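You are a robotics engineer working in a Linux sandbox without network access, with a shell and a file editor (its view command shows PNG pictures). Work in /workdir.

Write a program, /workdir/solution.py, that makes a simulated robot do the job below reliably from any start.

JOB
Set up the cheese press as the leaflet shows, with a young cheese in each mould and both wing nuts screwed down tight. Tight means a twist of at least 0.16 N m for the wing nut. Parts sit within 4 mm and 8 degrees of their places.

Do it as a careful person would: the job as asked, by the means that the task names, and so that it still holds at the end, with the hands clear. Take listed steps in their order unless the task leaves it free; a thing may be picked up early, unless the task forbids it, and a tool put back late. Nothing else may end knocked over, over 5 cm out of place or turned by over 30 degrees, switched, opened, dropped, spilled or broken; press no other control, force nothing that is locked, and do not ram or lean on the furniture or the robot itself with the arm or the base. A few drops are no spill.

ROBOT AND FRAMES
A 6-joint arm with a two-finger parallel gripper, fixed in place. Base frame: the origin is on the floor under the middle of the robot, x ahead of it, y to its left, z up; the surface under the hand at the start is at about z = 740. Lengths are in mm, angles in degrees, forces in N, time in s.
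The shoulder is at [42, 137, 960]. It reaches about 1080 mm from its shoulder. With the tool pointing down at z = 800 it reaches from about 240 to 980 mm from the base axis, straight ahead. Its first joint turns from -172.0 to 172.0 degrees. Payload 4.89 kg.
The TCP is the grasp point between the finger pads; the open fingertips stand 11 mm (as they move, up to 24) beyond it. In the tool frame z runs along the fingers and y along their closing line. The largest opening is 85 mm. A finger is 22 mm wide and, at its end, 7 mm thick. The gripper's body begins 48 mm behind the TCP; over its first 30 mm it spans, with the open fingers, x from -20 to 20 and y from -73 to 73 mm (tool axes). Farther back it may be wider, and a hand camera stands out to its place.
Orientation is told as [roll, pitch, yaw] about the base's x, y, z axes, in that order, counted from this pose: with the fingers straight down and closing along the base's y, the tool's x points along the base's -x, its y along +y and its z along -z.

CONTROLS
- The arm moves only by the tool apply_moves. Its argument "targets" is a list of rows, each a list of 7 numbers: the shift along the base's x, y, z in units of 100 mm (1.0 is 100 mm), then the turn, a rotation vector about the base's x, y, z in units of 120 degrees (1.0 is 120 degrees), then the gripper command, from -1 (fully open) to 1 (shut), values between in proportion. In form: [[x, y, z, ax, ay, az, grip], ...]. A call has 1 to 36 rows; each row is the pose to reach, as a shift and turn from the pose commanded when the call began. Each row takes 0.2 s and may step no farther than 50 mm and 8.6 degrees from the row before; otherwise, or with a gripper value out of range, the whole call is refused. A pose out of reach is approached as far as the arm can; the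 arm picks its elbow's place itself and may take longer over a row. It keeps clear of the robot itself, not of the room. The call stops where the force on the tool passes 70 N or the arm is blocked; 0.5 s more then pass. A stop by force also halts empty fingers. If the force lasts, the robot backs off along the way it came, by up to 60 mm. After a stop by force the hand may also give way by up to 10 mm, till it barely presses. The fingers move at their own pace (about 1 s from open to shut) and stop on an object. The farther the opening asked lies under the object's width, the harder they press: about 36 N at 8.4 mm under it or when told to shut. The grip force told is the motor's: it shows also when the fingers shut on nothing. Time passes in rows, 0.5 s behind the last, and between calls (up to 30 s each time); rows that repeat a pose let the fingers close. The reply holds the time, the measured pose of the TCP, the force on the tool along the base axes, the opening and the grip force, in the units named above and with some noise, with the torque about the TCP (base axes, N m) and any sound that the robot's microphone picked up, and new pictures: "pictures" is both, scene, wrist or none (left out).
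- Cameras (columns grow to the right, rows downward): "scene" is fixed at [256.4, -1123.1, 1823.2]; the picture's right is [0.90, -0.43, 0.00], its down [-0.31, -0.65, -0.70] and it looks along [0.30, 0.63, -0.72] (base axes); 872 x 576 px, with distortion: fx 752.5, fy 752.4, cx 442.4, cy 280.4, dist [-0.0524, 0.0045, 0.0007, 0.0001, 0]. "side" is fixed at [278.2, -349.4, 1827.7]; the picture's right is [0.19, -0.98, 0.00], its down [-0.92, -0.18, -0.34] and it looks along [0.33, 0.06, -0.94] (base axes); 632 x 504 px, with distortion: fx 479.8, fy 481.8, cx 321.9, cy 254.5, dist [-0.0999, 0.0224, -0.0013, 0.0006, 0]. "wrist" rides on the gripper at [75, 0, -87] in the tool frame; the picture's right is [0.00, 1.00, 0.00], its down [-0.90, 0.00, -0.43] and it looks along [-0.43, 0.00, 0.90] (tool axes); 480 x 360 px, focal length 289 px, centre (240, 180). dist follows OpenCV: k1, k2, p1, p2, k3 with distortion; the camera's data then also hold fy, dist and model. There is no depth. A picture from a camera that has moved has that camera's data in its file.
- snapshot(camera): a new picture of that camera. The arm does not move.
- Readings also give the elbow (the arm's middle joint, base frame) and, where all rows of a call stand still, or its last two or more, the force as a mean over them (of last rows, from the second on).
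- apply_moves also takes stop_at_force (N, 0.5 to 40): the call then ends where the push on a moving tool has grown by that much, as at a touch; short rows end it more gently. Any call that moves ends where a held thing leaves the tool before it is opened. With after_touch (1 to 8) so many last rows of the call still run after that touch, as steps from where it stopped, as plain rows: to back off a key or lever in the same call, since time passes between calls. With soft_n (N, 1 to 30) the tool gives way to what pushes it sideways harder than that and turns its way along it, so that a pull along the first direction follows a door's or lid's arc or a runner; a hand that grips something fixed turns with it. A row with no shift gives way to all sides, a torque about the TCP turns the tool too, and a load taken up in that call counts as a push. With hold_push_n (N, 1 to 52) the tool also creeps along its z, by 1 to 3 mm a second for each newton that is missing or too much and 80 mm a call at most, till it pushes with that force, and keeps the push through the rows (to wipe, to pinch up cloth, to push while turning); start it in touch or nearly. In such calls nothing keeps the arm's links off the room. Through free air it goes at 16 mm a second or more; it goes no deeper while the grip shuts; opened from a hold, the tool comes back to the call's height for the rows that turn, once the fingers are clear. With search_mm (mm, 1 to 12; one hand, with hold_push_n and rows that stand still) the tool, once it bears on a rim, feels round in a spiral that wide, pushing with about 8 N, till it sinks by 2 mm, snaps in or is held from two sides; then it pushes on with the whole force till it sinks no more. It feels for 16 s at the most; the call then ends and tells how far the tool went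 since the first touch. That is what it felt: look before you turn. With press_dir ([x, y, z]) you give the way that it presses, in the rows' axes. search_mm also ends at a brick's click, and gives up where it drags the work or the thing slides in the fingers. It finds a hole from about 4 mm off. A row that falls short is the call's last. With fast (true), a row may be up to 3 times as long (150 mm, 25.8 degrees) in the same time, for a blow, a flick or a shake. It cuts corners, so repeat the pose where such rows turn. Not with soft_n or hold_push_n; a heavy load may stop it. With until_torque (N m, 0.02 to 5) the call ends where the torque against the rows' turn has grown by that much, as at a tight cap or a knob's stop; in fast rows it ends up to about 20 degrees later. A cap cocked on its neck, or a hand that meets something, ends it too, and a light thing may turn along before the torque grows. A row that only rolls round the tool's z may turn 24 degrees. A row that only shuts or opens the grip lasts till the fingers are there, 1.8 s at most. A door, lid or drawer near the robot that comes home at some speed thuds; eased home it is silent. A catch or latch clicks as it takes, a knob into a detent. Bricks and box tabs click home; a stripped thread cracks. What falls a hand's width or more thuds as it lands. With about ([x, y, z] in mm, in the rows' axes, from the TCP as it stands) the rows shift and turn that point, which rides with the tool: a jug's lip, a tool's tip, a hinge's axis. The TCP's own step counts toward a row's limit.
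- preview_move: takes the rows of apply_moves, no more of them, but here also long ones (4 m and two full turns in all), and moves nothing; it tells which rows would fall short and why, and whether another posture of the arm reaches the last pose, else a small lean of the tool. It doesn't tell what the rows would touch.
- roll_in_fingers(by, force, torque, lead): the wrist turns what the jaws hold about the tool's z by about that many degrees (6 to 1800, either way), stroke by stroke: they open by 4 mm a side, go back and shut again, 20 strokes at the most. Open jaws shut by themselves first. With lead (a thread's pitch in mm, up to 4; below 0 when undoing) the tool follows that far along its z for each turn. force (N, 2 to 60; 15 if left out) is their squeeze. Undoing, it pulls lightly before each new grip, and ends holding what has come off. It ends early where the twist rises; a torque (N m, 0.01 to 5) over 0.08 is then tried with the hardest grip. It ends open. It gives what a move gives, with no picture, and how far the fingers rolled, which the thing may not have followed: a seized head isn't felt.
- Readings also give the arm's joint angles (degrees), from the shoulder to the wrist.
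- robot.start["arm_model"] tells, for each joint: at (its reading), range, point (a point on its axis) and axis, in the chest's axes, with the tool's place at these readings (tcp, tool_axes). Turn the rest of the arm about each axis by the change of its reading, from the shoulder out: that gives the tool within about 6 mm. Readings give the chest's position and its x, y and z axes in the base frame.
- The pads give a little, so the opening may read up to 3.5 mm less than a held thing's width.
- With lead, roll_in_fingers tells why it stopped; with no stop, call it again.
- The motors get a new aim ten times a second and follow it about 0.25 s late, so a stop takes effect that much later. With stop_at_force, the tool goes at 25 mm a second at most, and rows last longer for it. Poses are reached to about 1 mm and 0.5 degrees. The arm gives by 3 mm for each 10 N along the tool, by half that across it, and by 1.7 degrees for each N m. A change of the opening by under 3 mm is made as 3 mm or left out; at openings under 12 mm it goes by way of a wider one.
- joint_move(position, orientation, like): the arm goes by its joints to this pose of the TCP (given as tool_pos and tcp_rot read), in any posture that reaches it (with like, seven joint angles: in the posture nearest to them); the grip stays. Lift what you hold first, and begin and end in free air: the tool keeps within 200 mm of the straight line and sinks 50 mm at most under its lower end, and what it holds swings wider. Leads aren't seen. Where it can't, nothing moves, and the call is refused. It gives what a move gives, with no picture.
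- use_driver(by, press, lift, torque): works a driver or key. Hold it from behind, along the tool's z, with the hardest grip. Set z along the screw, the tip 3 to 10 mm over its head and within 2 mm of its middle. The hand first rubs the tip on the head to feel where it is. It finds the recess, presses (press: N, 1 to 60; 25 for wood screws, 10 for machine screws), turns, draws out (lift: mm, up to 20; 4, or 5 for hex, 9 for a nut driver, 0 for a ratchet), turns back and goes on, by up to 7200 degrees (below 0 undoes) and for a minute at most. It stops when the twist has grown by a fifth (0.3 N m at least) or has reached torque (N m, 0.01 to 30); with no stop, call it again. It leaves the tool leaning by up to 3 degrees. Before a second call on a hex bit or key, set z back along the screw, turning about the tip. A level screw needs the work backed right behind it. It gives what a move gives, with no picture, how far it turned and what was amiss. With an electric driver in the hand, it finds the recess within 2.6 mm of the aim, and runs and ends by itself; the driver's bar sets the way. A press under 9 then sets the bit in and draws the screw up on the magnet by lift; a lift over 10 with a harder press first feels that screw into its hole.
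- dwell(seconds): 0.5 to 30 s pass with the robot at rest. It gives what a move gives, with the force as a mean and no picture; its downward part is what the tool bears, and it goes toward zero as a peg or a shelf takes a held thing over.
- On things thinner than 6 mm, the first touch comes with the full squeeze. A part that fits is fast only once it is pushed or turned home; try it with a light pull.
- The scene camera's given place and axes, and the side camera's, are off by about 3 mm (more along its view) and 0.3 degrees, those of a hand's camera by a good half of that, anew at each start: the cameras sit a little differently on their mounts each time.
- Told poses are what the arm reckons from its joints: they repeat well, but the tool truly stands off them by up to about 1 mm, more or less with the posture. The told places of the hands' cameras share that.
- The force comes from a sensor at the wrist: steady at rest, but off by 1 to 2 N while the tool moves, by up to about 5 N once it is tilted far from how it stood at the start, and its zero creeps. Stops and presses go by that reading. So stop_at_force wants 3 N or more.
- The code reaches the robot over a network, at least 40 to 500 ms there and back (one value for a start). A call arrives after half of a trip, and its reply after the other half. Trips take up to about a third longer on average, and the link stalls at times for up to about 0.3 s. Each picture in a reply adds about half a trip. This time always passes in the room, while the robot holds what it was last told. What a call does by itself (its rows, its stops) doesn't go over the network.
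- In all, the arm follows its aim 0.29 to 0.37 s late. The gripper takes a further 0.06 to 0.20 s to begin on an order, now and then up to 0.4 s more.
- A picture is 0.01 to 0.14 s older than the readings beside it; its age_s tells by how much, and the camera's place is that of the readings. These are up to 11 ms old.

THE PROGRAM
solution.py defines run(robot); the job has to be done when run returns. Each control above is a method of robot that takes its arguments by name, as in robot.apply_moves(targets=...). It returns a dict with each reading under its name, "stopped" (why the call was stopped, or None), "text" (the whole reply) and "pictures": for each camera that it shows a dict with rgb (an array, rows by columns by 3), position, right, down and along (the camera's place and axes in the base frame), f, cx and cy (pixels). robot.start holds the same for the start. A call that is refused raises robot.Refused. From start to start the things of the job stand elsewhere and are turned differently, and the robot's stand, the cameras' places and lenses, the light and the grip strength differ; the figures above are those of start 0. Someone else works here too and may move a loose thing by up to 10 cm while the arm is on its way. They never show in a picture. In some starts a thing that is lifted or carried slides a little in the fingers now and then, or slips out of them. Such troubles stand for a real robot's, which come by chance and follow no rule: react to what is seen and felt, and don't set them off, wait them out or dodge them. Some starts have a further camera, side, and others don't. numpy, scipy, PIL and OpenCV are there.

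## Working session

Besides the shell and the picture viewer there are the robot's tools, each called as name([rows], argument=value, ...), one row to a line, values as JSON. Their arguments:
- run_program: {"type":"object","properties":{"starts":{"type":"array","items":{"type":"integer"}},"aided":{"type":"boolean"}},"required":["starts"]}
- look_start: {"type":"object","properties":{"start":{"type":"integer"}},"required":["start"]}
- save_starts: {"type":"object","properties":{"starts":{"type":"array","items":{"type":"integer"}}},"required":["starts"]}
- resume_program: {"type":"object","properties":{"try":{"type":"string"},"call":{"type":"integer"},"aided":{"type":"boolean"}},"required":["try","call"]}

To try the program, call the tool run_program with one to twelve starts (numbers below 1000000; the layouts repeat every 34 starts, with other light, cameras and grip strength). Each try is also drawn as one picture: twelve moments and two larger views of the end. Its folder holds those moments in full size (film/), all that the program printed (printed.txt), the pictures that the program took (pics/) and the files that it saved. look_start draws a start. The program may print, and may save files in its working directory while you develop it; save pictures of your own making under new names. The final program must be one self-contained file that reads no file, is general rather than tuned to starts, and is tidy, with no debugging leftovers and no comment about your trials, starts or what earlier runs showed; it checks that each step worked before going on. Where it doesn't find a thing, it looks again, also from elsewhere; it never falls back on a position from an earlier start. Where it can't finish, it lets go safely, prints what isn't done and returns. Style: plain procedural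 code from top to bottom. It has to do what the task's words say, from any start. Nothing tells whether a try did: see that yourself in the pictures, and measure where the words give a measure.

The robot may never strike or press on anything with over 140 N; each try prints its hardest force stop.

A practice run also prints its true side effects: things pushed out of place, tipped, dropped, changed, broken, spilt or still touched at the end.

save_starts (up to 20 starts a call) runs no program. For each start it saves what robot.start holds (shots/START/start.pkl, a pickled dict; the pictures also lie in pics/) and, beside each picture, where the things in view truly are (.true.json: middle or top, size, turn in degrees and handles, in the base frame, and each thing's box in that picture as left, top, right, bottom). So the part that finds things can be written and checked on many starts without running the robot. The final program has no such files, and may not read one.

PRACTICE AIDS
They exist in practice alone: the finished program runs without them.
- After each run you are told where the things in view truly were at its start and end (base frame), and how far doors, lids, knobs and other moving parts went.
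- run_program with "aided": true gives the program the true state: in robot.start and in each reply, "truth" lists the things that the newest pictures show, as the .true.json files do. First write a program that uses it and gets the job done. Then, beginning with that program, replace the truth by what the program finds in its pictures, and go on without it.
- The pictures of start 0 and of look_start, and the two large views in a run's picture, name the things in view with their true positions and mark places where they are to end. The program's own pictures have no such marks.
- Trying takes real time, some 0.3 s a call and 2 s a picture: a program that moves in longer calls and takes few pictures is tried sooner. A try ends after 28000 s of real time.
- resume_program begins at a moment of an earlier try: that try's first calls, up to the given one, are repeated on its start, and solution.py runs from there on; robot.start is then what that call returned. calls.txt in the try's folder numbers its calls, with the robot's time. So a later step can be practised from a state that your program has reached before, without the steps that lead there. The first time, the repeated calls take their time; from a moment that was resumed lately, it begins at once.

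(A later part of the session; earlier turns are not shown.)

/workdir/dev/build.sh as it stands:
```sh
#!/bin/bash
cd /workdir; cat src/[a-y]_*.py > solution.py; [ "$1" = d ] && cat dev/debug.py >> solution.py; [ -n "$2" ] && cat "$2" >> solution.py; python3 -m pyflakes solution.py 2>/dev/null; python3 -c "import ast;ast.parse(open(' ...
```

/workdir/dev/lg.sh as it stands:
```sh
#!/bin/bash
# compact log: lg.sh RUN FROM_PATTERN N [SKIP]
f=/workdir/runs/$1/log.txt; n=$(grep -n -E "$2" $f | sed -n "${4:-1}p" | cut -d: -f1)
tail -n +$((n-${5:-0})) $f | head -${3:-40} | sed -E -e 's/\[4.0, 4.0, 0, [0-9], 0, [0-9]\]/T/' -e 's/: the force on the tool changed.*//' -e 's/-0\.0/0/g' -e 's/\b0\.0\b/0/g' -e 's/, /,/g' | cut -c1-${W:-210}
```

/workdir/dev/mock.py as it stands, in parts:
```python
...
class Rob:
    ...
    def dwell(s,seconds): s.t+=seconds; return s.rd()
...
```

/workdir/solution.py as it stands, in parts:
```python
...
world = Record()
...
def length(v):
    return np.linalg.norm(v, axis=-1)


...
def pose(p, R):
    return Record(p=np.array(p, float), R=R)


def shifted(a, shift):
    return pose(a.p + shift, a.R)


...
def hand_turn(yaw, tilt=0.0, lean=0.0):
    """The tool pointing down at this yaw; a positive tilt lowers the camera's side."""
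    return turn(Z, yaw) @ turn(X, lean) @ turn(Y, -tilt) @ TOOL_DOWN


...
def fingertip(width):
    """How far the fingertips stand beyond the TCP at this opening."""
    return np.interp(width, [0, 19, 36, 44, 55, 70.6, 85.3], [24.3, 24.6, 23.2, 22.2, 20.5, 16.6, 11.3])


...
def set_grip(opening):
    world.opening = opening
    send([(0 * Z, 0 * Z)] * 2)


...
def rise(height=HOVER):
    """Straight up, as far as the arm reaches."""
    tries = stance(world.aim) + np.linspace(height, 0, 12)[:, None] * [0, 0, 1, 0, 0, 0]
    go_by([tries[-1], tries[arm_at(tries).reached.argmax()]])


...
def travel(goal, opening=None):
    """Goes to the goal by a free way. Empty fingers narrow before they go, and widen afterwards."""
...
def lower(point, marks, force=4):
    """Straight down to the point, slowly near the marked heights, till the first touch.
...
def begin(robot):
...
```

```bash
cd /workdir; python3 - <<'E'
import glob,re
for d in sorted(glob.glob('runs/02[2-9]_start*')+glob.glob('runs/03*_start*')):
    try: txt=open(d+'/log.txt').read().split('\n'); pr=open(d+'/printed.txt').read().split('\n')
    except: continue
    drops=[int(re.search(r'call (\d+)',l).group(1)) for l in pr if l.startswith('DROP')]
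    call=0
    for i,l in enumerate(txt):
        m=re.match(r'\s+(\d+) t([\d.]+) n(\d+)',l)
        if m: call=int(m.group(1))
        if l.startswith('!!') and 'cheese has left' in l and not txt[i-1].startswith('!!') and not any(abs(call-c)<3 for c in drops):
            j=max(k for k in range(i) if txt[k].startswith('  fit cheese v1 [1, 0.5'))
            print(d[5:],' || '.join(re.sub(r'\s+\d+ t([\d.]+) (n\d+).*?\[[^,]*,[^,]*, ([\d.]+)\].*F \[[^,]*,[^,]*, ([-\d.]+)\].* w ([\d.]+ [-\d.]+)(.*?(row \d+))?.*',r't\1 \2 z\3 Fz\4 w\5 \7',t) for t in txt[j-2:i] if re.match(r'\s+\d+ t',t)))
E
```

```text
022_start47 t462.3 n2 z784.3 Fz-0.6 w49.7 3.7  || t463.9 n3 z814.7 Fz-0.8 w49.7 3.5  || t467.8 n20 z918.6 Fz-0.1 w48.2 0.1 row 17
022_start95 t343.2 n2 z784.3 Fz0.3 w50.0 4.6  || t344.7 n3 z814.3 Fz-1.0 w50.0 4.2  || t346.5 n26 z971.1 Fz-0.6 w48.1 0.1 row 6
023_start121 t388.7 n2 z784.6 Fz0.5 w49.7 3.6  || t390.3 n3 z814.7 Fz-0.9 w49.7 3.6  || t394.4 n21 z919.1 Fz0.1 w46.4 0.1 row 16
024_start140 t373.1 n2 z785.3 Fz-0.6 w49.6 5.4  || t374.6 n3 z814.9 Fz-1.5 w49.6 4.8  || t378.1 n24 z1009.9 Fz-0.4 w47.7 0.1 row 14
024_start141 t275.1 n2 z785.0 Fz0.1 w49.5 3.7  || t276.7 n3 z814.6 Fz-0.5 w49.5 4.1  || t278.8 n24 z1009.0 Fz-0.1 w47.7 0.0 row 8
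026_start183 t484.4 n2 z785.1 Fz0.8 w50.0 4.9  || t486.3 n3 z814.7 Fz0.2 w50.0 4.2  || t490.5 n24 z1009.1 Fz0.7 w48.5 0.1 row 18
027_start14 t366.7 n2 z785.7 Fz0.3 w49.6 22.9  || t368.4 n3 z814.8 Fz-0.1 w48.7 0.0 row 3
027_start2 t84.7 n2 z785.4 Fz1.0 w50.0 3.9  || t86.1 n3 z814.7 Fz-0.3 w50.0 4.7  || t89.5 n20 z891.0 Fz0.8 w49.0 0.1 row 15
030_start2 t82.0 n2 z785.4 Fz1.0 w50.0 3.8  || t83.4 n3 z815.4 Fz-0.6 w50.0 4.4  || t87.7 n20 z815.1 Fz0.5 w49.0 0.1 row 19
031_start204 t324.9 n2 z784.2 Fz1.0 w50.0 4.1  || t326.6 n3 z814.2 Fz-1.3 w50.0 4.6  || t328.9 n17 z891.8 Fz0.2 w47.9 0.0 row 8
031_start204 t358.1 n2 z784.1 Fz0.0 w50.0 3.7  || t359.9 n3 z814.8 Fz-0.7 w47.9 0.1 row 3
031_start204 t414.0 n2 z784.5 Fz0.0 w50.0 4.1  || t415.7 n3 z814.5 Fz-0.2 w47.9 0.1 row 3
031_start209 t270.4 n2 z785.3 Fz-0.1 w49.7 5.1  || t272.3 n3 z815.0 Fz-1.6 w49.7 4.4  || t276.2 n24 z1010.2 Fz-0.3 w47.6 0.1 row 15
031_start209 t548.0 n2 z784.5 Fz0.1 w50.4 4.2  || t550.0 n3 z814.9 Fz-1.3 w50.4 4.3  || t554.2 n16 z909.4 Fz-1.0 w50.4 4.5  || t556.2 n3 z896.9 Fz-0.9 w50.4 3.5  || t560.4 n16 z866.7 Fz0.5 w50.4 4.1 row 16 || t562.5 n3 z899.5 Fz-1.8 w50.4 4.2  || t564.0 n3 z909.6 Fz-1.9 w50.4 4.5  || t566.0 n3 z897.0 Fz-1.0 w50.4 4.3  || t570.2 n16 z866.9 Fz0.4 w50.4 4.1 row 16 || t572.3 n3 z899.3 Fz-1.9 w50.4 4.4  || t573.8 n3 z909.7 Fz-1.9 w50.4 4.4  || t575.9 n3 z896.7 Fz-0.9 w50.4 4.1  || t580.0 n16 z866.9 Fz0.0 w50.4 3.3 row 16 || t582.2 n3 z899.6 Fz-1.7 w50.4 3.8  || t584.1 n5 z964.4 Fz-1.6 w50.4 4.1  || t586.1 n5 z990.3 Fz-1.7 w50.4 4.1  || t589.6 n11 z990.3 Fz-0.8 w48.4 0.0 row 11
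031_start209 t621.2 n2 z785.3 Fz-0.4 w50.1 3.9  || t623.1 n3 z815.5 Fz-1.8 w50.1 3.5  || t627.1 n15 z910.7 Fz-1.4 w50.1 3.6  || t629.2 n3 z897.2 Fz-1.2 w50.1 4.0  || t633.2 n15 z866.9 Fz-0.5 w50.1 3.3 row 15 || t635.3 n3 z899.9 Fz-1.6 w50.1 3.3  || t636.8 n3 z910.5 Fz-1.6 w50.1 3.8  || t638.9 n3 z897.2 Fz-1.2 w50.1 3.2  || t642.9 n15 z867.3 Fz0.1 w50.1 3.2 row 15 || t645.0 n3 z899.8 Fz-1.9 w50.1 3.1  || t646.5 n3 z910.0 Fz-2.0 w50.1 3.6  || t648.5 n3 z897.0 Fz-0.6 w50.1 2.9  || t652.5 n15 z867.2 Fz-0.8 w50.1 3.4 row 15 || t654.6 n3 z900.4 Fz-1.7 w50.1 2.8  || t656.5 n5 z964.9 Fz-1.8 w50.1 3.5  || t658.5 n5 z990.4 Fz-1.8 w50.1 3.4  || t661.7 n11 z990.3 Fz-0.7 w48.8 0.8 row 10
```

```bash
cd /workdir; W=170 dev/lg.sh 031_start209 '^take cheese' 75 5 0 | grep -v "^  fit .* T s=" | head -70; grep -n cheese_shows runs/031_start209/log.txt; grep -h cheese_shows runs/02[2-9]*/log.txt runs/03*/log.txt | sort | uniq -c
```

```text
take cheese tilt0 c0 cpu 42
    306 t609.3 n2 [600.5,220.5,990.8] [0,0.1,-41.5] F [-0.2,-0.6,-0.8] T 0.01 w 65.3 0.1 
    307 t612.7 n12 [394.1,184.1,849.7] [0.2,0.1,-41.0] F [0.1,-0.3,-0.5] T 0.02 w 65.3 0 
    308 LOOK 110
    309 t614.7 n3 [395.1,184.3,830.1] [0.2,0.1,-41.0] F [0.1,-0.1,0] T 0.02 w 65.3 0.1 
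    310 t618.2 n13 stop_=5 [395.1,184.4,785.1] [0.2,0.1,-41.0] F [0.6,-0.2,-0.1] T 0.03 w 65.3 0 
  lower short 0.1
    311 LOOK 111
  fit cheese v1 [1.5,1.5,0,0,0,0] s=0.84 moved [0.1,-0.1,0] [0,0,0] at [395.4,184.0,739.9] 
    312 t621.2 n2 [395.1,184.4,785.3] [0.1,0,-41.1] F [0.2,0,-0.4] T 0.01 w 50.1 3.9 
    313 LOOK 112
  fit cheese v1 [1,0.5,0.1,0.3,0.3,1] s=0.79 moved [-0.1,0,0] [0,0,0] at [395.5,184.2,739.9] 
    314 t623.1 n3 [395.2,184.3,815.5] [0.1,0,-41.0] F [0.1,-0.2,-1.8] T 0.01 w 50.1 3.5 
insert cheese mould   cpu 42
    315 t627.1 n15 [672.6,205.8,910.7] [0.1,0,-41.1] F [-0.1,-0.5,-1.4] T 0.01 w 50.1 3.6 
    316 LOOK 113
  fit cheese v1 [0.1,0.1,0.1,0.1,0.3,0.2] s=0.77 moved [0,0,0] [0,0,0] at [673.0,205.6,865.3] 
  check_grasp support 0.77/0.79 grasp [-0.4,0,45.4] 
  fit mould v1 [0.4,0.4,0,0,0,0] s=0.53 moved [0,0.3,0] [0,0,0] at [672.8,205.8,769.9] 
  check_base slate support 0.89
    317 t629.2 n3 [672.5,206.1,897.2] [0,0,-41.1] F [0.3,-0.2,-1.2] T 0.01 w 50.1 4.0 
    318 t633.2 n15 stop_=4 [673.1,205.8,866.9] [0.1,-0.1,-41.0] F [0.6,-0.4,-0.5] T 0.02 w 50.1 3.3 stopped in row 15
  lower short 3.9
    319 LOOK 114
  fit cheese v1 [0.1,0.1,0.1,0.1,0.3,0.2] s=0.64 moved [0,0,0] [0,0,0] at [673.5,205.5,821.5] 
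  check_grasp support 0.64/0.79 grasp [-0.4,0,45.5] 
    320 t635.3 n3 [673.0,205.8,899.9] [-0.2,0.1,-41.0] F [0,-0.4,-1.6] T 0.01 w 50.1 3.3 
insert cheese mould   cpu 42
    321 t636.8 n3 [671.9,206.7,910.5] [-0.2,0.1,-41.0] F [0.4,-0.1,-1.6] T 0.01 w 50.1 3.8 
    322 LOOK 115
  fit cheese v1 [0.1,0.1,0.1,0.1,0.3,0.2] s=0.79 moved [0,0,0] [0,0,0] at [672.0,206.3,865.0] 
  check_grasp support 0.79/0.79 grasp [-0.4,0,45.5] 
  fit mould v1 [0.4,0.4,0,0,0,0] s=0.63 moved [0.4,0,0] [0,0,0] at [673.2,205.7,769.9] 
  check_base slate support 0.87
    323 t638.9 n3 [672.9,205.9,897.2] [-0.2,0.1,-41.1] F [0.2,-0.1,-1.2] T 0.01 w 50.1 3.2 
    324 t642.9 n15 stop_=4 [672.9,206.1,867.3] [-0.2,0.1,-41.1] F [0.1,0,0.1] T 0.04 w 50.1 3.2 stopped in row 15
  lower short 4.3
    325 LOOK 116
  fit cheese v1 [0.1,0.1,0.1,0.1,0.3,0.2] s=0.61 moved [0,0,0] [0,0,0] at [673.0,205.7,821.8] 
  fit cheese v1 [3,0.2,3,0.1,5,0.5] s=0.61 moved [0.2,-0.2,-0.3] [-0.5,-0.6,0] at [673.4,205.4,821.5] 
  check_grasp support 0.61/0.79 grasp [-0.4,0,45.5] 
    326 t645.0 n3 [672.9,206.1,899.8] [-0.2,0.1,-41.1] F [0.1,-0.3,-1.9] T 0 w 50.1 3.1 
insert cheese mould   cpu 42
    327 t646.5 n3 [673.0,206.2,910.0] [-0.2,0.1,-41.1] F [0.6,0,-2.0] T 0 w 50.1 3.6 
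    328 LOOK 117
  fit cheese v1 [0.1,0.1,0.1,0.1,0.3,0.2] s=0.77 moved [0,0,0] [0,0,0] at [673.2,205.8,864.5] 
  check_grasp support 0.77/0.79 grasp [-0.5,0,45.5] 
  fit mould v1 [0.4,0.4,0,0,0,0] s=0.68 moved [0.1,0,0] [0,0,0] at [673.3,205.8,769.9] 
  check_base slate support 0.87
    329 t648.5 n3 [672.9,206.1,897.0] [-0.2,0.1,-41.1] F [0.5,-0.3,-0.6] T 0.03 w 50.1 2.9 
    330 t652.5 n15 stop_=4 [673.2,206.4,867.2] [-0.2,0.1,-41.1] F [0.5,-0.2,-0.8] T 0.03 w 50.1 3.4 stopped in row 15
  lower short 4.2
    331 LOOK 118
  fit cheese v1 [0.1,0.1,0.1,0.1,0.3,0.2] s=0.64 moved [0,0,0] [0,0,0] at [673.3,206.0,821.7] 
  check_grasp support 0.64/0.79 grasp [-0.4,0,45.5] 
    332 t654.6 n3 [673.3,206.3,900.4] [-0.2,0.1,-41.1] F [0.1,-0.2,-1.7] T 0.02 w 50.1 2.8 
!! put_in the cheese does not go in
recover cpu 43
    333 t656.5 n5 [673.1,206.3,964.9] [-0.2,0.1,-41.1] F [0.5,-0.3,-1.8] T 02 w 50.1 3.5 
    334 t658.5 n5 [640.8,234.5,990.4] [0.2,-0.2,-41.5] F [0.6,-0.1,-1.8] T 0.02 w 50.1 3.4 
    335 LOOK 119
    336 t661.7 n11 [631.8,193.9,990.3] [0.4,0.2,16.9] F [0.3,-0.1,-0.7] T 0.02 w 48.8 0.8 heard: thud | stopped in row 10: the held thing left the tool; the commanded pos
!! recover the cheese has left the fingers
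recover cpu 43
    337 t663.4 n2 [631.9,194.0,990.3] [0.4,0.2,16.8] F [0.6,0.3,-0.6] T 0.01 w 65.3 0 heard: thud,thud
    338 t665.3 n5 [631.7,193.9,1055.4] [0.4,0.2,16.8] F [0.6,-0.4,-1.1] T 0 w 65.3 0.1 
    339 t668.4 n11 [622.9,152.1,990.2] [0.1,-0.1,78.5] F [0.3,0.1,-0.3] T 0.02 w 65.3 0.1 
    340 t670.2 n2 [622.8,152.2,990.2] [0.1,-0.1,78.5] F [0.5,0.2,-0.3] T 0.02 w 85.2 0 
    341 LOOK 120
    342 t673.8 n11 [591.7,180.7,990.3] [0,-0.2,19.0] F [0.2,0,0] T 0.01 w 85.2 0.1 
321:  cheese_shows False
328:  cheese_shows True
701:  cheese_shows True
      5   cheese_shows False
    145   cheese_shows True
```

```bash
cd /workdir; cat > dev/dent.py <<'E'

# ---- practice: how hard may the cheese be gripped?
def run(robot):
    begin(robot)
    T = [t for t in robot.start["truth"] if "cheese" in t["name"].split()[-1]]
    c = min((np.array(t["centre"]) for t in T), key=lambda c: abs(length(c[:2]) - 620))
    ask = {7: 47.6, 12: 46.0, 6: 44.0, 10: 0}[{679: 7, 637: 12, 731: 6, 672: 10}[round([t for t in robot.start["truth"] if "slate" in t["name"]][0]["centre"][0])]]
    world.wall = 2000
    goal = pose([c[0], c[1], 740 + 18 + fingertip(51)], hand_turn(0))
    travel(shifted(goal, 230 * Z), 70); lower(goal.p, [])
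    for w in (49.0, 60, ask, 60, 49.0, 60):
        set_grip(w); r = robot.dwell(seconds=3); print(w, r["opening"], r["finger_force"])
    rise()
E
dev/build.sh x dev/dent.py; sed -i '/^# =\{20,\} development only/,/^# ---- practice: how hard/{/^# ---- practice: how hard/!d}' solution.py; tail -5 solution.py
```

```text
1602 solution.py
    goal = pose([c[0], c[1], 740 + 18 + fingertip(51)], hand_turn(0))
    travel(shifted(goal, 230 * Z), 70); lower(goal.p, [])
    for w in (49.0, 60, ask, 60, 49.0, 60):
        set_grip(w); r = robot.dwell(seconds=3); print(w, r["opening"], r["finger_force"])
    rise()
```

run_program(starts=[7,12,6,10], aided=true)

```text
start 7: the program ran to its end; ended at 49 s after 17 calls; force stops 0; side effects: none; picture: runs/032_start7/film.png
truly, at the start (base frame, mm): cheese press slate middle [679.0, 216.0, 834.0], turned -94.0 degrees; whey tray middle [453.0, 169.0, 750.0], turned 29.0 degrees; cheese mould middle [640.0, 437.0, 775.0], turned -2.0 degrees; young cheese middle [740.0, 518.0, 760.0], turned -31.0 degrees; beech follower middle [505.0, 432.0, 768.0], turned -163.0 degrees; press spring middle [605.0, 589.0, 756.0], turned -94.0 degrees; cheese mould middle [538.0, 11.0, 775.0], turned 92.0 degrees; young cheese middle [656.0, -108.0, 760.0], turned -121.0 degrees; beech follower middle [754.0, -203.0, 768.0], turned -71.0 degrees; press spring middle [687.0, 27.0, 756.0], turned -93.0 degrees; oak press bar middle [810.0, 261.0, 748.0], turned -87.0 degrees; wing nut middle [738.0, 402.0, 749.0], turned -90.0 degrees; wing nut middle [617.0, -1.0, 749.0], turned -137.0 degrees
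truly, at the end (base frame, mm): cheese press slate middle [679.0, 216.0, 834.0], turned -94.0 degrees; whey tray middle [453.0, 169.0, 750.0], turned 29.0 degrees; cheese mould middle [640.0, 437.0, 775.0], turned -2.0 degrees; young cheese middle [740.0, 518.0, 760.0], turned -31.0 degrees; beech follower middle [505.0, 432.0, 768.0], turned -163.0 degrees; press spring middle [605.0, 589.0, 756.0], turned -94.0 degrees; cheese mould middle [538.0, 11.0, 775.0], turned 92.0 degrees; young cheese middle [656.0, -108.0, 760.0], turned -121.0 degrees; beech follower middle [754.0, -203.0, 768.0], turned -71.0 degrees; press spring middle [687.0, 27.0, 756.0], turned -93.0 degrees; oak press bar middle [810.0, 261.0, 748.0], turned -87.0 degrees; wing nut middle [738.0, 402.0, 749.0], turned -90.0 degrees; wing nut middle [617.0, -1.0, 749.0], turned -137.0 degrees; cheese press leaflet middle [932.0, -163.0, 873.0], turned -92.0 degrees
49.0 51.1 3.8
60 59.9 0.1
47.6 51.1 6.2
60 59.6 0.0
49.0 51.1 4.5
60 59.9 0.0

start 12: the program ran to its end; ended at 53 s after 17 calls; force stops 0; side effects: none; picture: runs/032_start12/film.png
truly, at the start (base frame, mm): cheese press slate middle [637.0, 217.0, 834.0], turned -89.0 degrees; whey tray middle [377.0, 267.0, 750.0], turned -168.0 degrees; cheese mould middle [524.0, 456.0, 775.0], turned -109.0 degrees; young cheese middle [740.0, 529.0, 760.0], turned 128.0 degrees; beech follower middle [541.0, 641.0, 768.0], turned 89.0 degrees; press spring middle [791.0, 273.0, 756.0], turned 107.0 degrees; cheese mould middle [467.0, -80.0, 775.0], turned -168.0 degrees; young cheese middle [570.0, -147.0, 760.0], turned -168.0 degrees; beech follower middle [424.0, 143.0, 768.0], turned 123.0 degrees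; press spring middle [516.0, 312.0, 756.0], turned 18.0 degrees; oak press bar middle [738.0, 250.0, 748.0], turned -90.0 degrees; wing nut middle [427.0, 561.0, 749.0], turned -168.0 degrees; wing nut middle [699.0, -135.0, 749.0], turned -124.0 degrees
truly, at the end (base frame, mm): cheese press slate middle [637.0, 217.0, 834.0], turned -89.0 degrees; whey tray middle [377.0, 267.0, 750.0], turned -168.0 degrees; cheese mould middle [524.0, 456.0, 775.0], turned -109.0 degrees; young cheese middle [740.0, 529.0, 760.0], turned 128.0 degrees; beech follower middle [541.0, 641.0, 768.0], turned 89.0 degrees; press spring middle [791.0, 273.0, 756.0], turned 107.0 degrees; cheese mould middle [467.0, -80.0, 775.0], turned -168.0 degrees; young cheese middle [570.0, -147.0, 760.0], turned -168.0 degrees; beech follower middle [424.0, 143.0, 768.0], turned 123.0 degrees; press spring middle [516.0, 312.0, 756.0], turned 18.0 degrees; oak press bar middle [738.0, 250.0, 748.0], turned -90.0 degrees; wing nut middle [427.0, 561.0, 749.0], turned -168.0 degrees; wing nut middle [699.0, -135.0, 749.0], turned -124.0 degrees; cheese press leaflet middle [889.0, -77.0, 873.0], turned -94.0 degrees
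49.0 51.2 3.3
60 60.0 0.1
46.0 50.8 11.6
60 60.4 0.1
49.0 51.2 3.6
60 60.0 0.0

start 6: the program ran to its end; ended at 50 s after 17 calls; force stops 0; side effects: none; picture: runs/032_start6/film.png
truly, at the start (base frame, mm): cheese press slate middle [731.0, 200.0, 834.0], turned -90.0 degrees; whey tray middle [532.0, 278.0, 750.0], turned 88.0 degrees; cheese mould middle [476.0, 449.0, 775.0], turned 105.0 degrees; young cheese middle [643.0, 515.0, 760.0], turned -158.0 degrees; beech follower middle [671.0, 416.0, 768.0], turned -105.0 degrees; press spring middle [927.0, 350.0, 756.0], turned -54.0 degrees; cheese mould middle [600.0, 65.0, 775.0], turned 140.0 degrees; young cheese middle [582.0, -41.0, 760.0], turned 45.0 degrees; beech follower middle [761.0, -36.0, 768.0], turned -2.0 degrees; press spring middle [622.0, 186.0, 756.0], turned 175.0 degrees; oak press bar middle [832.0, 176.0, 748.0], turned -90.0 degrees; wing nut middle [728.0, 564.0, 749.0], turned 168.0 degrees; wing nut middle [690.0, -5.0, 749.0], turned -171.0 degrees
truly, at the end (base frame, mm): cheese press slate middle [731.0, 200.0, 834.0], turned -90.0 degrees; whey tray middle [532.0, 278.0, 750.0], turned 88.0 degrees; cheese mould middle [476.0, 449.0, 775.0], turned 105.0 degrees; young cheese middle [643.0, 515.0, 760.0], turned -158.0 degrees; beech follower middle [671.0, 416.0, 768.0], turned -105.0 degrees; press spring middle [927.0, 350.0, 756.0], turned -54.0 degrees; cheese mould middle [600.0, 65.0, 775.0], turned 140.0 degrees; young cheese middle [582.0, -41.0, 760.0], turned 45.0 degrees; beech follower middle [761.0, -36.0, 768.0], turned -2.0 degrees; press spring middle [622.0, 186.0, 756.0], turned 175.0 degrees; oak press bar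 middle [832.0, 176.0, 748.0], turned -90.0 degrees; wing nut middle [728.0, 564.0, 749.0], turned 168.0 degrees; wing nut middle [690.0, -5.0, 749.0], turned -171.0 degrees; cheese press leaflet middle [993.0, -11.0, 873.0], turned -95.0 degrees
49.0 50.4 6.3
60 59.8 0.1
44.0 50.0 22.2
60 60.5 0.0
49.0 50.4 6.0
60 60.5 0.0

start 10: the program ran to its end; ended at 52 s after 17 calls; force stops 0; side effects: none; picture: runs/032_start10/film.png
truly, at the start (base frame, mm): cheese press slate middle [672.0, 305.0, 834.0], turned -85.0 degrees; whey tray middle [432.0, 353.0, 750.0], turned 26.0 degrees; cheese mould middle [838.0, 487.0, 775.0], turned -76.0 degrees; young cheese middle [531.0, 660.0, 760.0], turned 53.0 degrees; beech follower middle [656.0, 604.0, 768.0], turned -152.0 degrees; press spring middle [524.0, 539.0, 756.0], turned -5.0 degrees; cheese mould middle [485.0, -24.0, 775.0], turned 24.0 degrees; young cheese middle [711.0, 23.0, 760.0], turned -15.0 degrees; beech follower middle [914.0, 298.0, 768.0], turned 76.0 degrees; press spring middle [466.0, 98.0, 756.0], turned 178.0 degrees; oak press bar middle [803.0, 288.0, 748.0], turned -94.0 degrees; wing nut middle [527.0, 490.0, 749.0], turned 0.0 degrees; wing nut middle [471.0, 189.0, 749.0], turned -2.0 degrees
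truly, at the end (base frame, mm): cheese press slate middle [672.0, 305.0, 834.0], turned -85.0 degrees; whey tray middle [432.0, 353.0, 750.0], turned 26.0 degrees; cheese mould middle [838.0, 487.0, 775.0], turned -76.0 degrees; young cheese middle [531.0, 660.0, 760.0], turned 53.0 degrees; beech follower middle [656.0, 604.0, 768.0], turned -152.0 degrees; press spring middle [524.0, 539.0, 756.0], turned -5.0 degrees; cheese mould middle [485.0, -24.0, 775.0], turned 24.0 degrees; young cheese middle [711.0, 22.0, 760.0], turned -15.0 degrees; beech follower middle [914.0, 298.0, 768.0], turned 76.0 degrees; press spring middle [466.0, 98.0, 756.0], turned 178.0 degrees; oak press bar middle [803.0, 288.0, 748.0], turned -94.0 degrees; wing nut middle [527.0, 490.0, 749.0], turned 0.0 degrees; wing nut middle [471.0, 189.0, 749.0], turned -2.0 degrees; cheese press leaflet middle [952.0, 5.0, 873.0], turned -87.0 degrees
49.0 51.2 7.3
60 60.8 0.1
0 50.8 27.3
60 60.3 0.0
49.0 51.2 7.0
60 60.8 0.1
```

```bash
cd /workdir; ls; wc -l src/*; cat dev/build.sh; cat src/a_head.py src/b_models.py
```

```text
dev
pics
runs
shots
solution.py
src
src_022
src_024
src_026
src_031
start0
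   83 src/a_head.py
  173 src/b_models.py
  309 src/c_vision.py
  134 src/d_arm.py
  168 src/e_grips.py
  124 src/f_moves.py
  143 src/g_stock.py
  172 src/h_handling.py
  194 src/i_press.py
   89 src/j_run.py
 1589 total
#!/bin/bash
cd /workdir; cat src/[a-y]_*.py > solution.py; [ "$1" = d ] && cat dev/debug.py >> solution.py; [ -n "$2" ] && cat "$2" >> solution.py; python3 -m pyflakes solution.py 2>/dev/null; python3 -c "import ast;ast.parse(open('solution.py').read())"; wc -l solution.py
"""Sets up the cheese press: tray, moulds, cheeses, followers, bar, springs, wing nuts.

The hand camera finds the parts by colour and outline and fits their edges. Every move is
checked against what was seen, and every step is checked by force, grip width and picture.
Lengths are in mm, angles in degrees, forces in N and torques in N m.
"""
from itertools import product
from types import SimpleNamespace as Record

import cv2
import numpy as np
from scipy import ndimage
from scipy.optimize import least_squares
from scipy.spatial import ConvexHull
from scipy.spatial.transform import Rotation

X, Y, Z = np.eye(3)
TOOL_DOWN = np.diag([-1.0, 1.0, -1.0])
OPEN = 85.0

world = Record()


# ---------------------------------------------------------------- small geometry

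def turn(axis, degrees):
    return Rotation.from_rotvec(np.multiply(axis, degrees), degrees=True).as_matrix()


def rotvec(R):
    return Rotation.from_matrix(R).as_rotvec(degrees=True)


def length(v):
    return np.linalg.norm(v, axis=-1)


def unit(v):
    return v / np.maximum(length(v), 1e-9)[..., None]


def heading(v):
    return np.degrees(np.arctan2(v[1], v[0]))


def angle_between(a, b):
    return np.degrees(np.arccos(np.clip(unit(a) @ unit(b), -1, 1)))


def pose(p, R):
    return Record(p=np.array(p, float), R=R)


def shifted(a, shift):
    return pose(a.p + shift, a.R)


def compose(a, b):
    return pose(a.p + a.R @ b.p, a.R @ b.R)


def inverse(a):
    return pose(-a.R.T @ a.p, a.R.T)


def set_pose(thing, a):
    thing.p, thing.R = a.p.copy(), a.R


def hand_turn(yaw, tilt=0.0, lean=0.0):
    """The tool pointing down at this yaw; a positive tilt lowers the camera's side."""
    return turn(Z, yaw) @ turn(X, lean) @ turn(Y, -tilt) @ TOOL_DOWN


def tilt_of(R):
    return angle_between(R[:, 2], Z)


def stood_up(R):
    """These axes after the shortest turn that makes their z upright."""
    return turn(unit(np.cross(R[:, 2], Z)), tilt_of(R)) @ R


# ---------------------------------------------------------------- shapes of the things
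# A thing is a set of convex solids. Its origin is the middle of its underside, z is up.

def box(size, bottom=0.0, x=0.0, y=0.0):
    corners = np.array(list(product((-0.5, 0.5), (-0.5, 0.5), (0, 1))))
    return corners * size + [x, y, bottom]


def circle(radius, z, x=0.0):
    a = np.linspace(0, 2 * np.pi, int(np.clip(radius * 2, 24, 48)), endpoint=False)
    return np.c_[x + radius * np.cos(a), radius * np.sin(a), np.full(len(a), z)]


def lathe(profile, x=0.0):
    rim = circle(profile[0][0], 0) / profile[0][0]
    return np.vstack([rim * radius + [x, 0, z] for radius, z in profile])


def rounded(radius, bottom, top, fillet):
    """An upright cylinder with rounded edges."""
    arc = [(radius - fillet * (1 - np.sin(a)), fillet * (1 - np.cos(a))) for a in np.radians([0, 30, 60, 90])]
    return lathe([(r, bottom + z) for r, z in arc] + [(r, top - z) for r, z in arc])


def prism(outline, thickness):
    return np.array([(x, side * thickness / 2, z) for x, z in outline for side in (-1, 1)])


def make_solid(corners):
    """Corners, face planes, and the face planes with bevels added for telling distances."""
    faces = np.unique(ConvexHull(corners).equations.round(5), axis=0)
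    bevels = unit(np.array([d for d in product((-1.0, 0, 1), repeat=3) if any(d)]))
    hull = np.vstack([faces, np.c_[bevels, -(corners @ bevels.T).max(0)]])
    middle = (corners.min(0) + corners.max(0)) / 2
    return Record(corners=corners, faces=faces, hull=hull, middle=middle, size=np.ptp(corners, axis=0),
                  radius=length(corners - middle).max())


def edge_samples(corners, spacing):
    """Points along a solid's edges, each with its direction and its two faces' normals."""
    hull = ConvexHull(corners)
    normals, samples = hull.equations[:, :3], []
    for i, k in product(range(len(normals)), range(3)):
        j = hull.neighbors[i, k]
        if j > i and normals[i] @ normals[j] < 0.9999:
            a, b = corners[np.delete(hull.simplices[i], k)]
            count = max(1, round(length(b - a) / spacing))
            samples += [(a + (b - a) * (n + 0.5) / count, unit(b - a), normals[i], normals[j])
                        for n in range(count)]
    return samples


UPRIGHT, ON_SIDE, ON_HEAD = turn(X, 0), turn(X, 90), turn(X, 180)


def make_shape(name, solids, spacing, colour, rests=(UPRIGHT,), yaws=(0,), rims=(), crisp=1.0):
    """colour: limits of its tone; rests: the ways it can lie, the usual one first; yaws: the
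    turns in which to look for it upright; rims: (radius, z, x, facing) of its holes; crisp:
    the share of its edges that are really there."""
    samples = [s for corners in solids for s in edge_samples(corners, spacing)]
    for radius, z, x, facing in rims:
        samples += [(p, unit(np.cross(Z, p - x * X)), facing * Z, 0 * Z)
                    for p in circle(radius, z, x)]
    corners = np.vstack(solids)
    low, high = corners.min(0), corners.max(0)
    return Record(name=name, solids=[make_solid(c) for c in solids], edges=np.array(samples),
                  corners=corners, size=high - low, middle=(low + high) / 2, crisp=crisp,
                  colour=np.array(colour), rests=rests, yaws=yaws, round=len(yaws) == 1)


ROD_X, ROD_TOP, SEAT_X = 116.0, 188.0, 45.0
WING = [(9.5, 3.5), (13.1, 3.6), (21.5, 14), (21.1, 21.8), (14.1, 22.7), (7.7, 13)]
SIDES = (-1, 1)
HALF_TURN = range(0, 180, 15)
WOOD = ((-1.0, 0.27), (-0.04, 0.055), (-0.028, 0.028))
GREY = ((-0.9, 1.0), (-0.21, -0.02), (-0.06, 0.04))

SLATE = make_shape(
    "slate",
    [box((280, 124, 26))]
    + [box((24.7, 6.7, 6.5), 26, a * 62.6, b * 49.6) for a in SIDES for b in SIDES]
    + [box((6.7, 39.5, 6.5), 26, a * 97.7) for a in SIDES]
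    + [lathe([(9, 26), (9, 29.4)], a * ROD_X) for a in SIDES]
    + [lathe([(4, 29.4), (4, 186), (3.1, ROD_TOP)], a * ROD_X) for a in SIDES],
    5, ((-1.4, 0.0), (-0.34, -0.13), (-0.08, 0.02)), yaws=HALF_TURN)
LEAFLET = make_shape(
    "leaflet", [prism([(-96.5, 0), (96.5, 0), (49.5, 265)], 420)],
    12, ((0.15, 1.0), (-0.2, 0.03), (-0.06, 0.04)), yaws=range(-45, 46, 15))
TRAY = make_shape(
    "tray",
    [box((180, 84, 4))]
    + [box((186, 3, 19.4), 0, 0, a * 43.5) for a in SIDES]
    + [box((3, 84, 19.4), 0, a * 91.5) for a in SIDES]
    + [lathe([(35, 4), (35, 10.4)], a * SEAT_X) for a in SIDES],
    5, GREY, yaws=HALF_TURN,
    rims=[(31, 4.2, a * SEAT_X, 1) for a in SIDES])
BAR = make_shape(
    "bar", [box((276, 36, 16))],
    6, ((-1.6, 0.3), (0.17, 0.6), (-0.03, 0.2)), yaws=HALF_TURN,
    rims=[(5.1, 8 + b * 8, a * ROD_X, b) for a in SIDES for b in SIDES])
MOULD = make_shape(
    "mould", [lathe([(30.2, 0), (30.2, 70)])],
    4, GREY, (UPRIGHT, ON_SIDE), rims=[(28.3, 70, 0, 1)])
CHEESE = make_shape(
    "cheese", [rounded(25.9, 0, 40, 3.5)],
    4, ((-0.3, 1.0), (-0.12, 0.2), (-0.13, 0.04)), (UPRIGHT, ON_SIDE))
FOLLOWER = make_shape(
    "follower", [rounded(26, 0, 12, 1.2), rounded(14, 6, 56, 0.8)],
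    4, ((-0.7, 0.8), (0.04, 0.3), (-0.08, 0.02)), (UPRIGHT, turn(X, 105.3), ON_HEAD))
SPRING = make_shape(
    "spring", [lathe([(10, 0), (10, 32)])],
    3, GREY, (UPRIGHT, ON_SIDE), rims=[(4.8, 32, 0, 1), (4.8, 0, 0, -1)], crisp=0.85)
NUT = make_shape(
    "wing nut",
    [lathe([(9.7, 0), (8, 12.2)])] + [prism(WING, 3.7) * [a, 1, 1] for a in SIDES],
    2, ((-1.4, 0.8), (0.17, 1.1), (-0.35, -0.06)),
    (ON_SIDE, ON_SIDE @ turn(Z, 22), ON_SIDE @ turn(Z, -22), turn(X, 123), UPRIGHT, ON_HEAD), HALF_TURN,
    [(4.2, 12.2, 0, 1), (4.2, 0, 0, -1)])
SHAPES = [SLATE, LEAFLET, TRAY, BAR, MOULD, FOLLOWER, CHEESE, SPRING, NUT]


def fingertip(width):
    """How far the fingertips stand beyond the TCP at this opening."""
    return np.interp(width, [0, 19, 36, 44, 55, 70.6, 85.3], [24.3, 24.6, 23.2, 22.2, 20.5, 16.6, 11.3])


def finger_corners(width):
    """The fingers and their links as convex solids in the tool frame, a little too large."""
    y, z = width / 2, fingertip(width)
    finger = [(y - 1, z + 1), (y + 8, z + 1), (y + 12, z - 10), (y + 15, z - 45), (y - 1, z - 45)]
    link = [(y - 1, z - 42), (y + 31, z - 42), (y + 35, z - 52), (73, -80), (4, -80)]
    return [prism(outline, thickness)[:, [1, 0, 2]] * [1, side, 1]
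            for outline, thickness in ((finger, 24), (link, 34)) for side in SIDES]


def make_part(shape, spot, R):
    """A thing at rest on the table with its middle over the spot."""
    p = np.array([spot[0], spot[1], 0.0]) - R @ shape.middle
    p[2] = world.table - (shape.corners @ R[2]).min()
    return Record(shape=shape, p=p, R=R, known=True, placed=False)


def middle(part):
    return part.p + part.R @ part.shape.middle


def upright(part):
    return part.R[2, 2] > 0.95


def lying(part):
    return abs(part.R[2, 2]) < 0.9


def on_head(part):
    return part.R[2, 2] < -0.9


def bearing(part):
    """Which way the part points: with its axis if it lies, else with its length."""
    return heading(part.R[:, 2 if lying(part) else 0])


def roll_of(part):
    """How far a nut has rolled toward one wing."""
    return abs(90 - angle_between(part.R[:, 0], Z)) if part.shape is NUT else 0


def others(part=None):
    """The things whose places are known, but for this one."""
    return [other for other in world.parts if other.known and other is not part]
```

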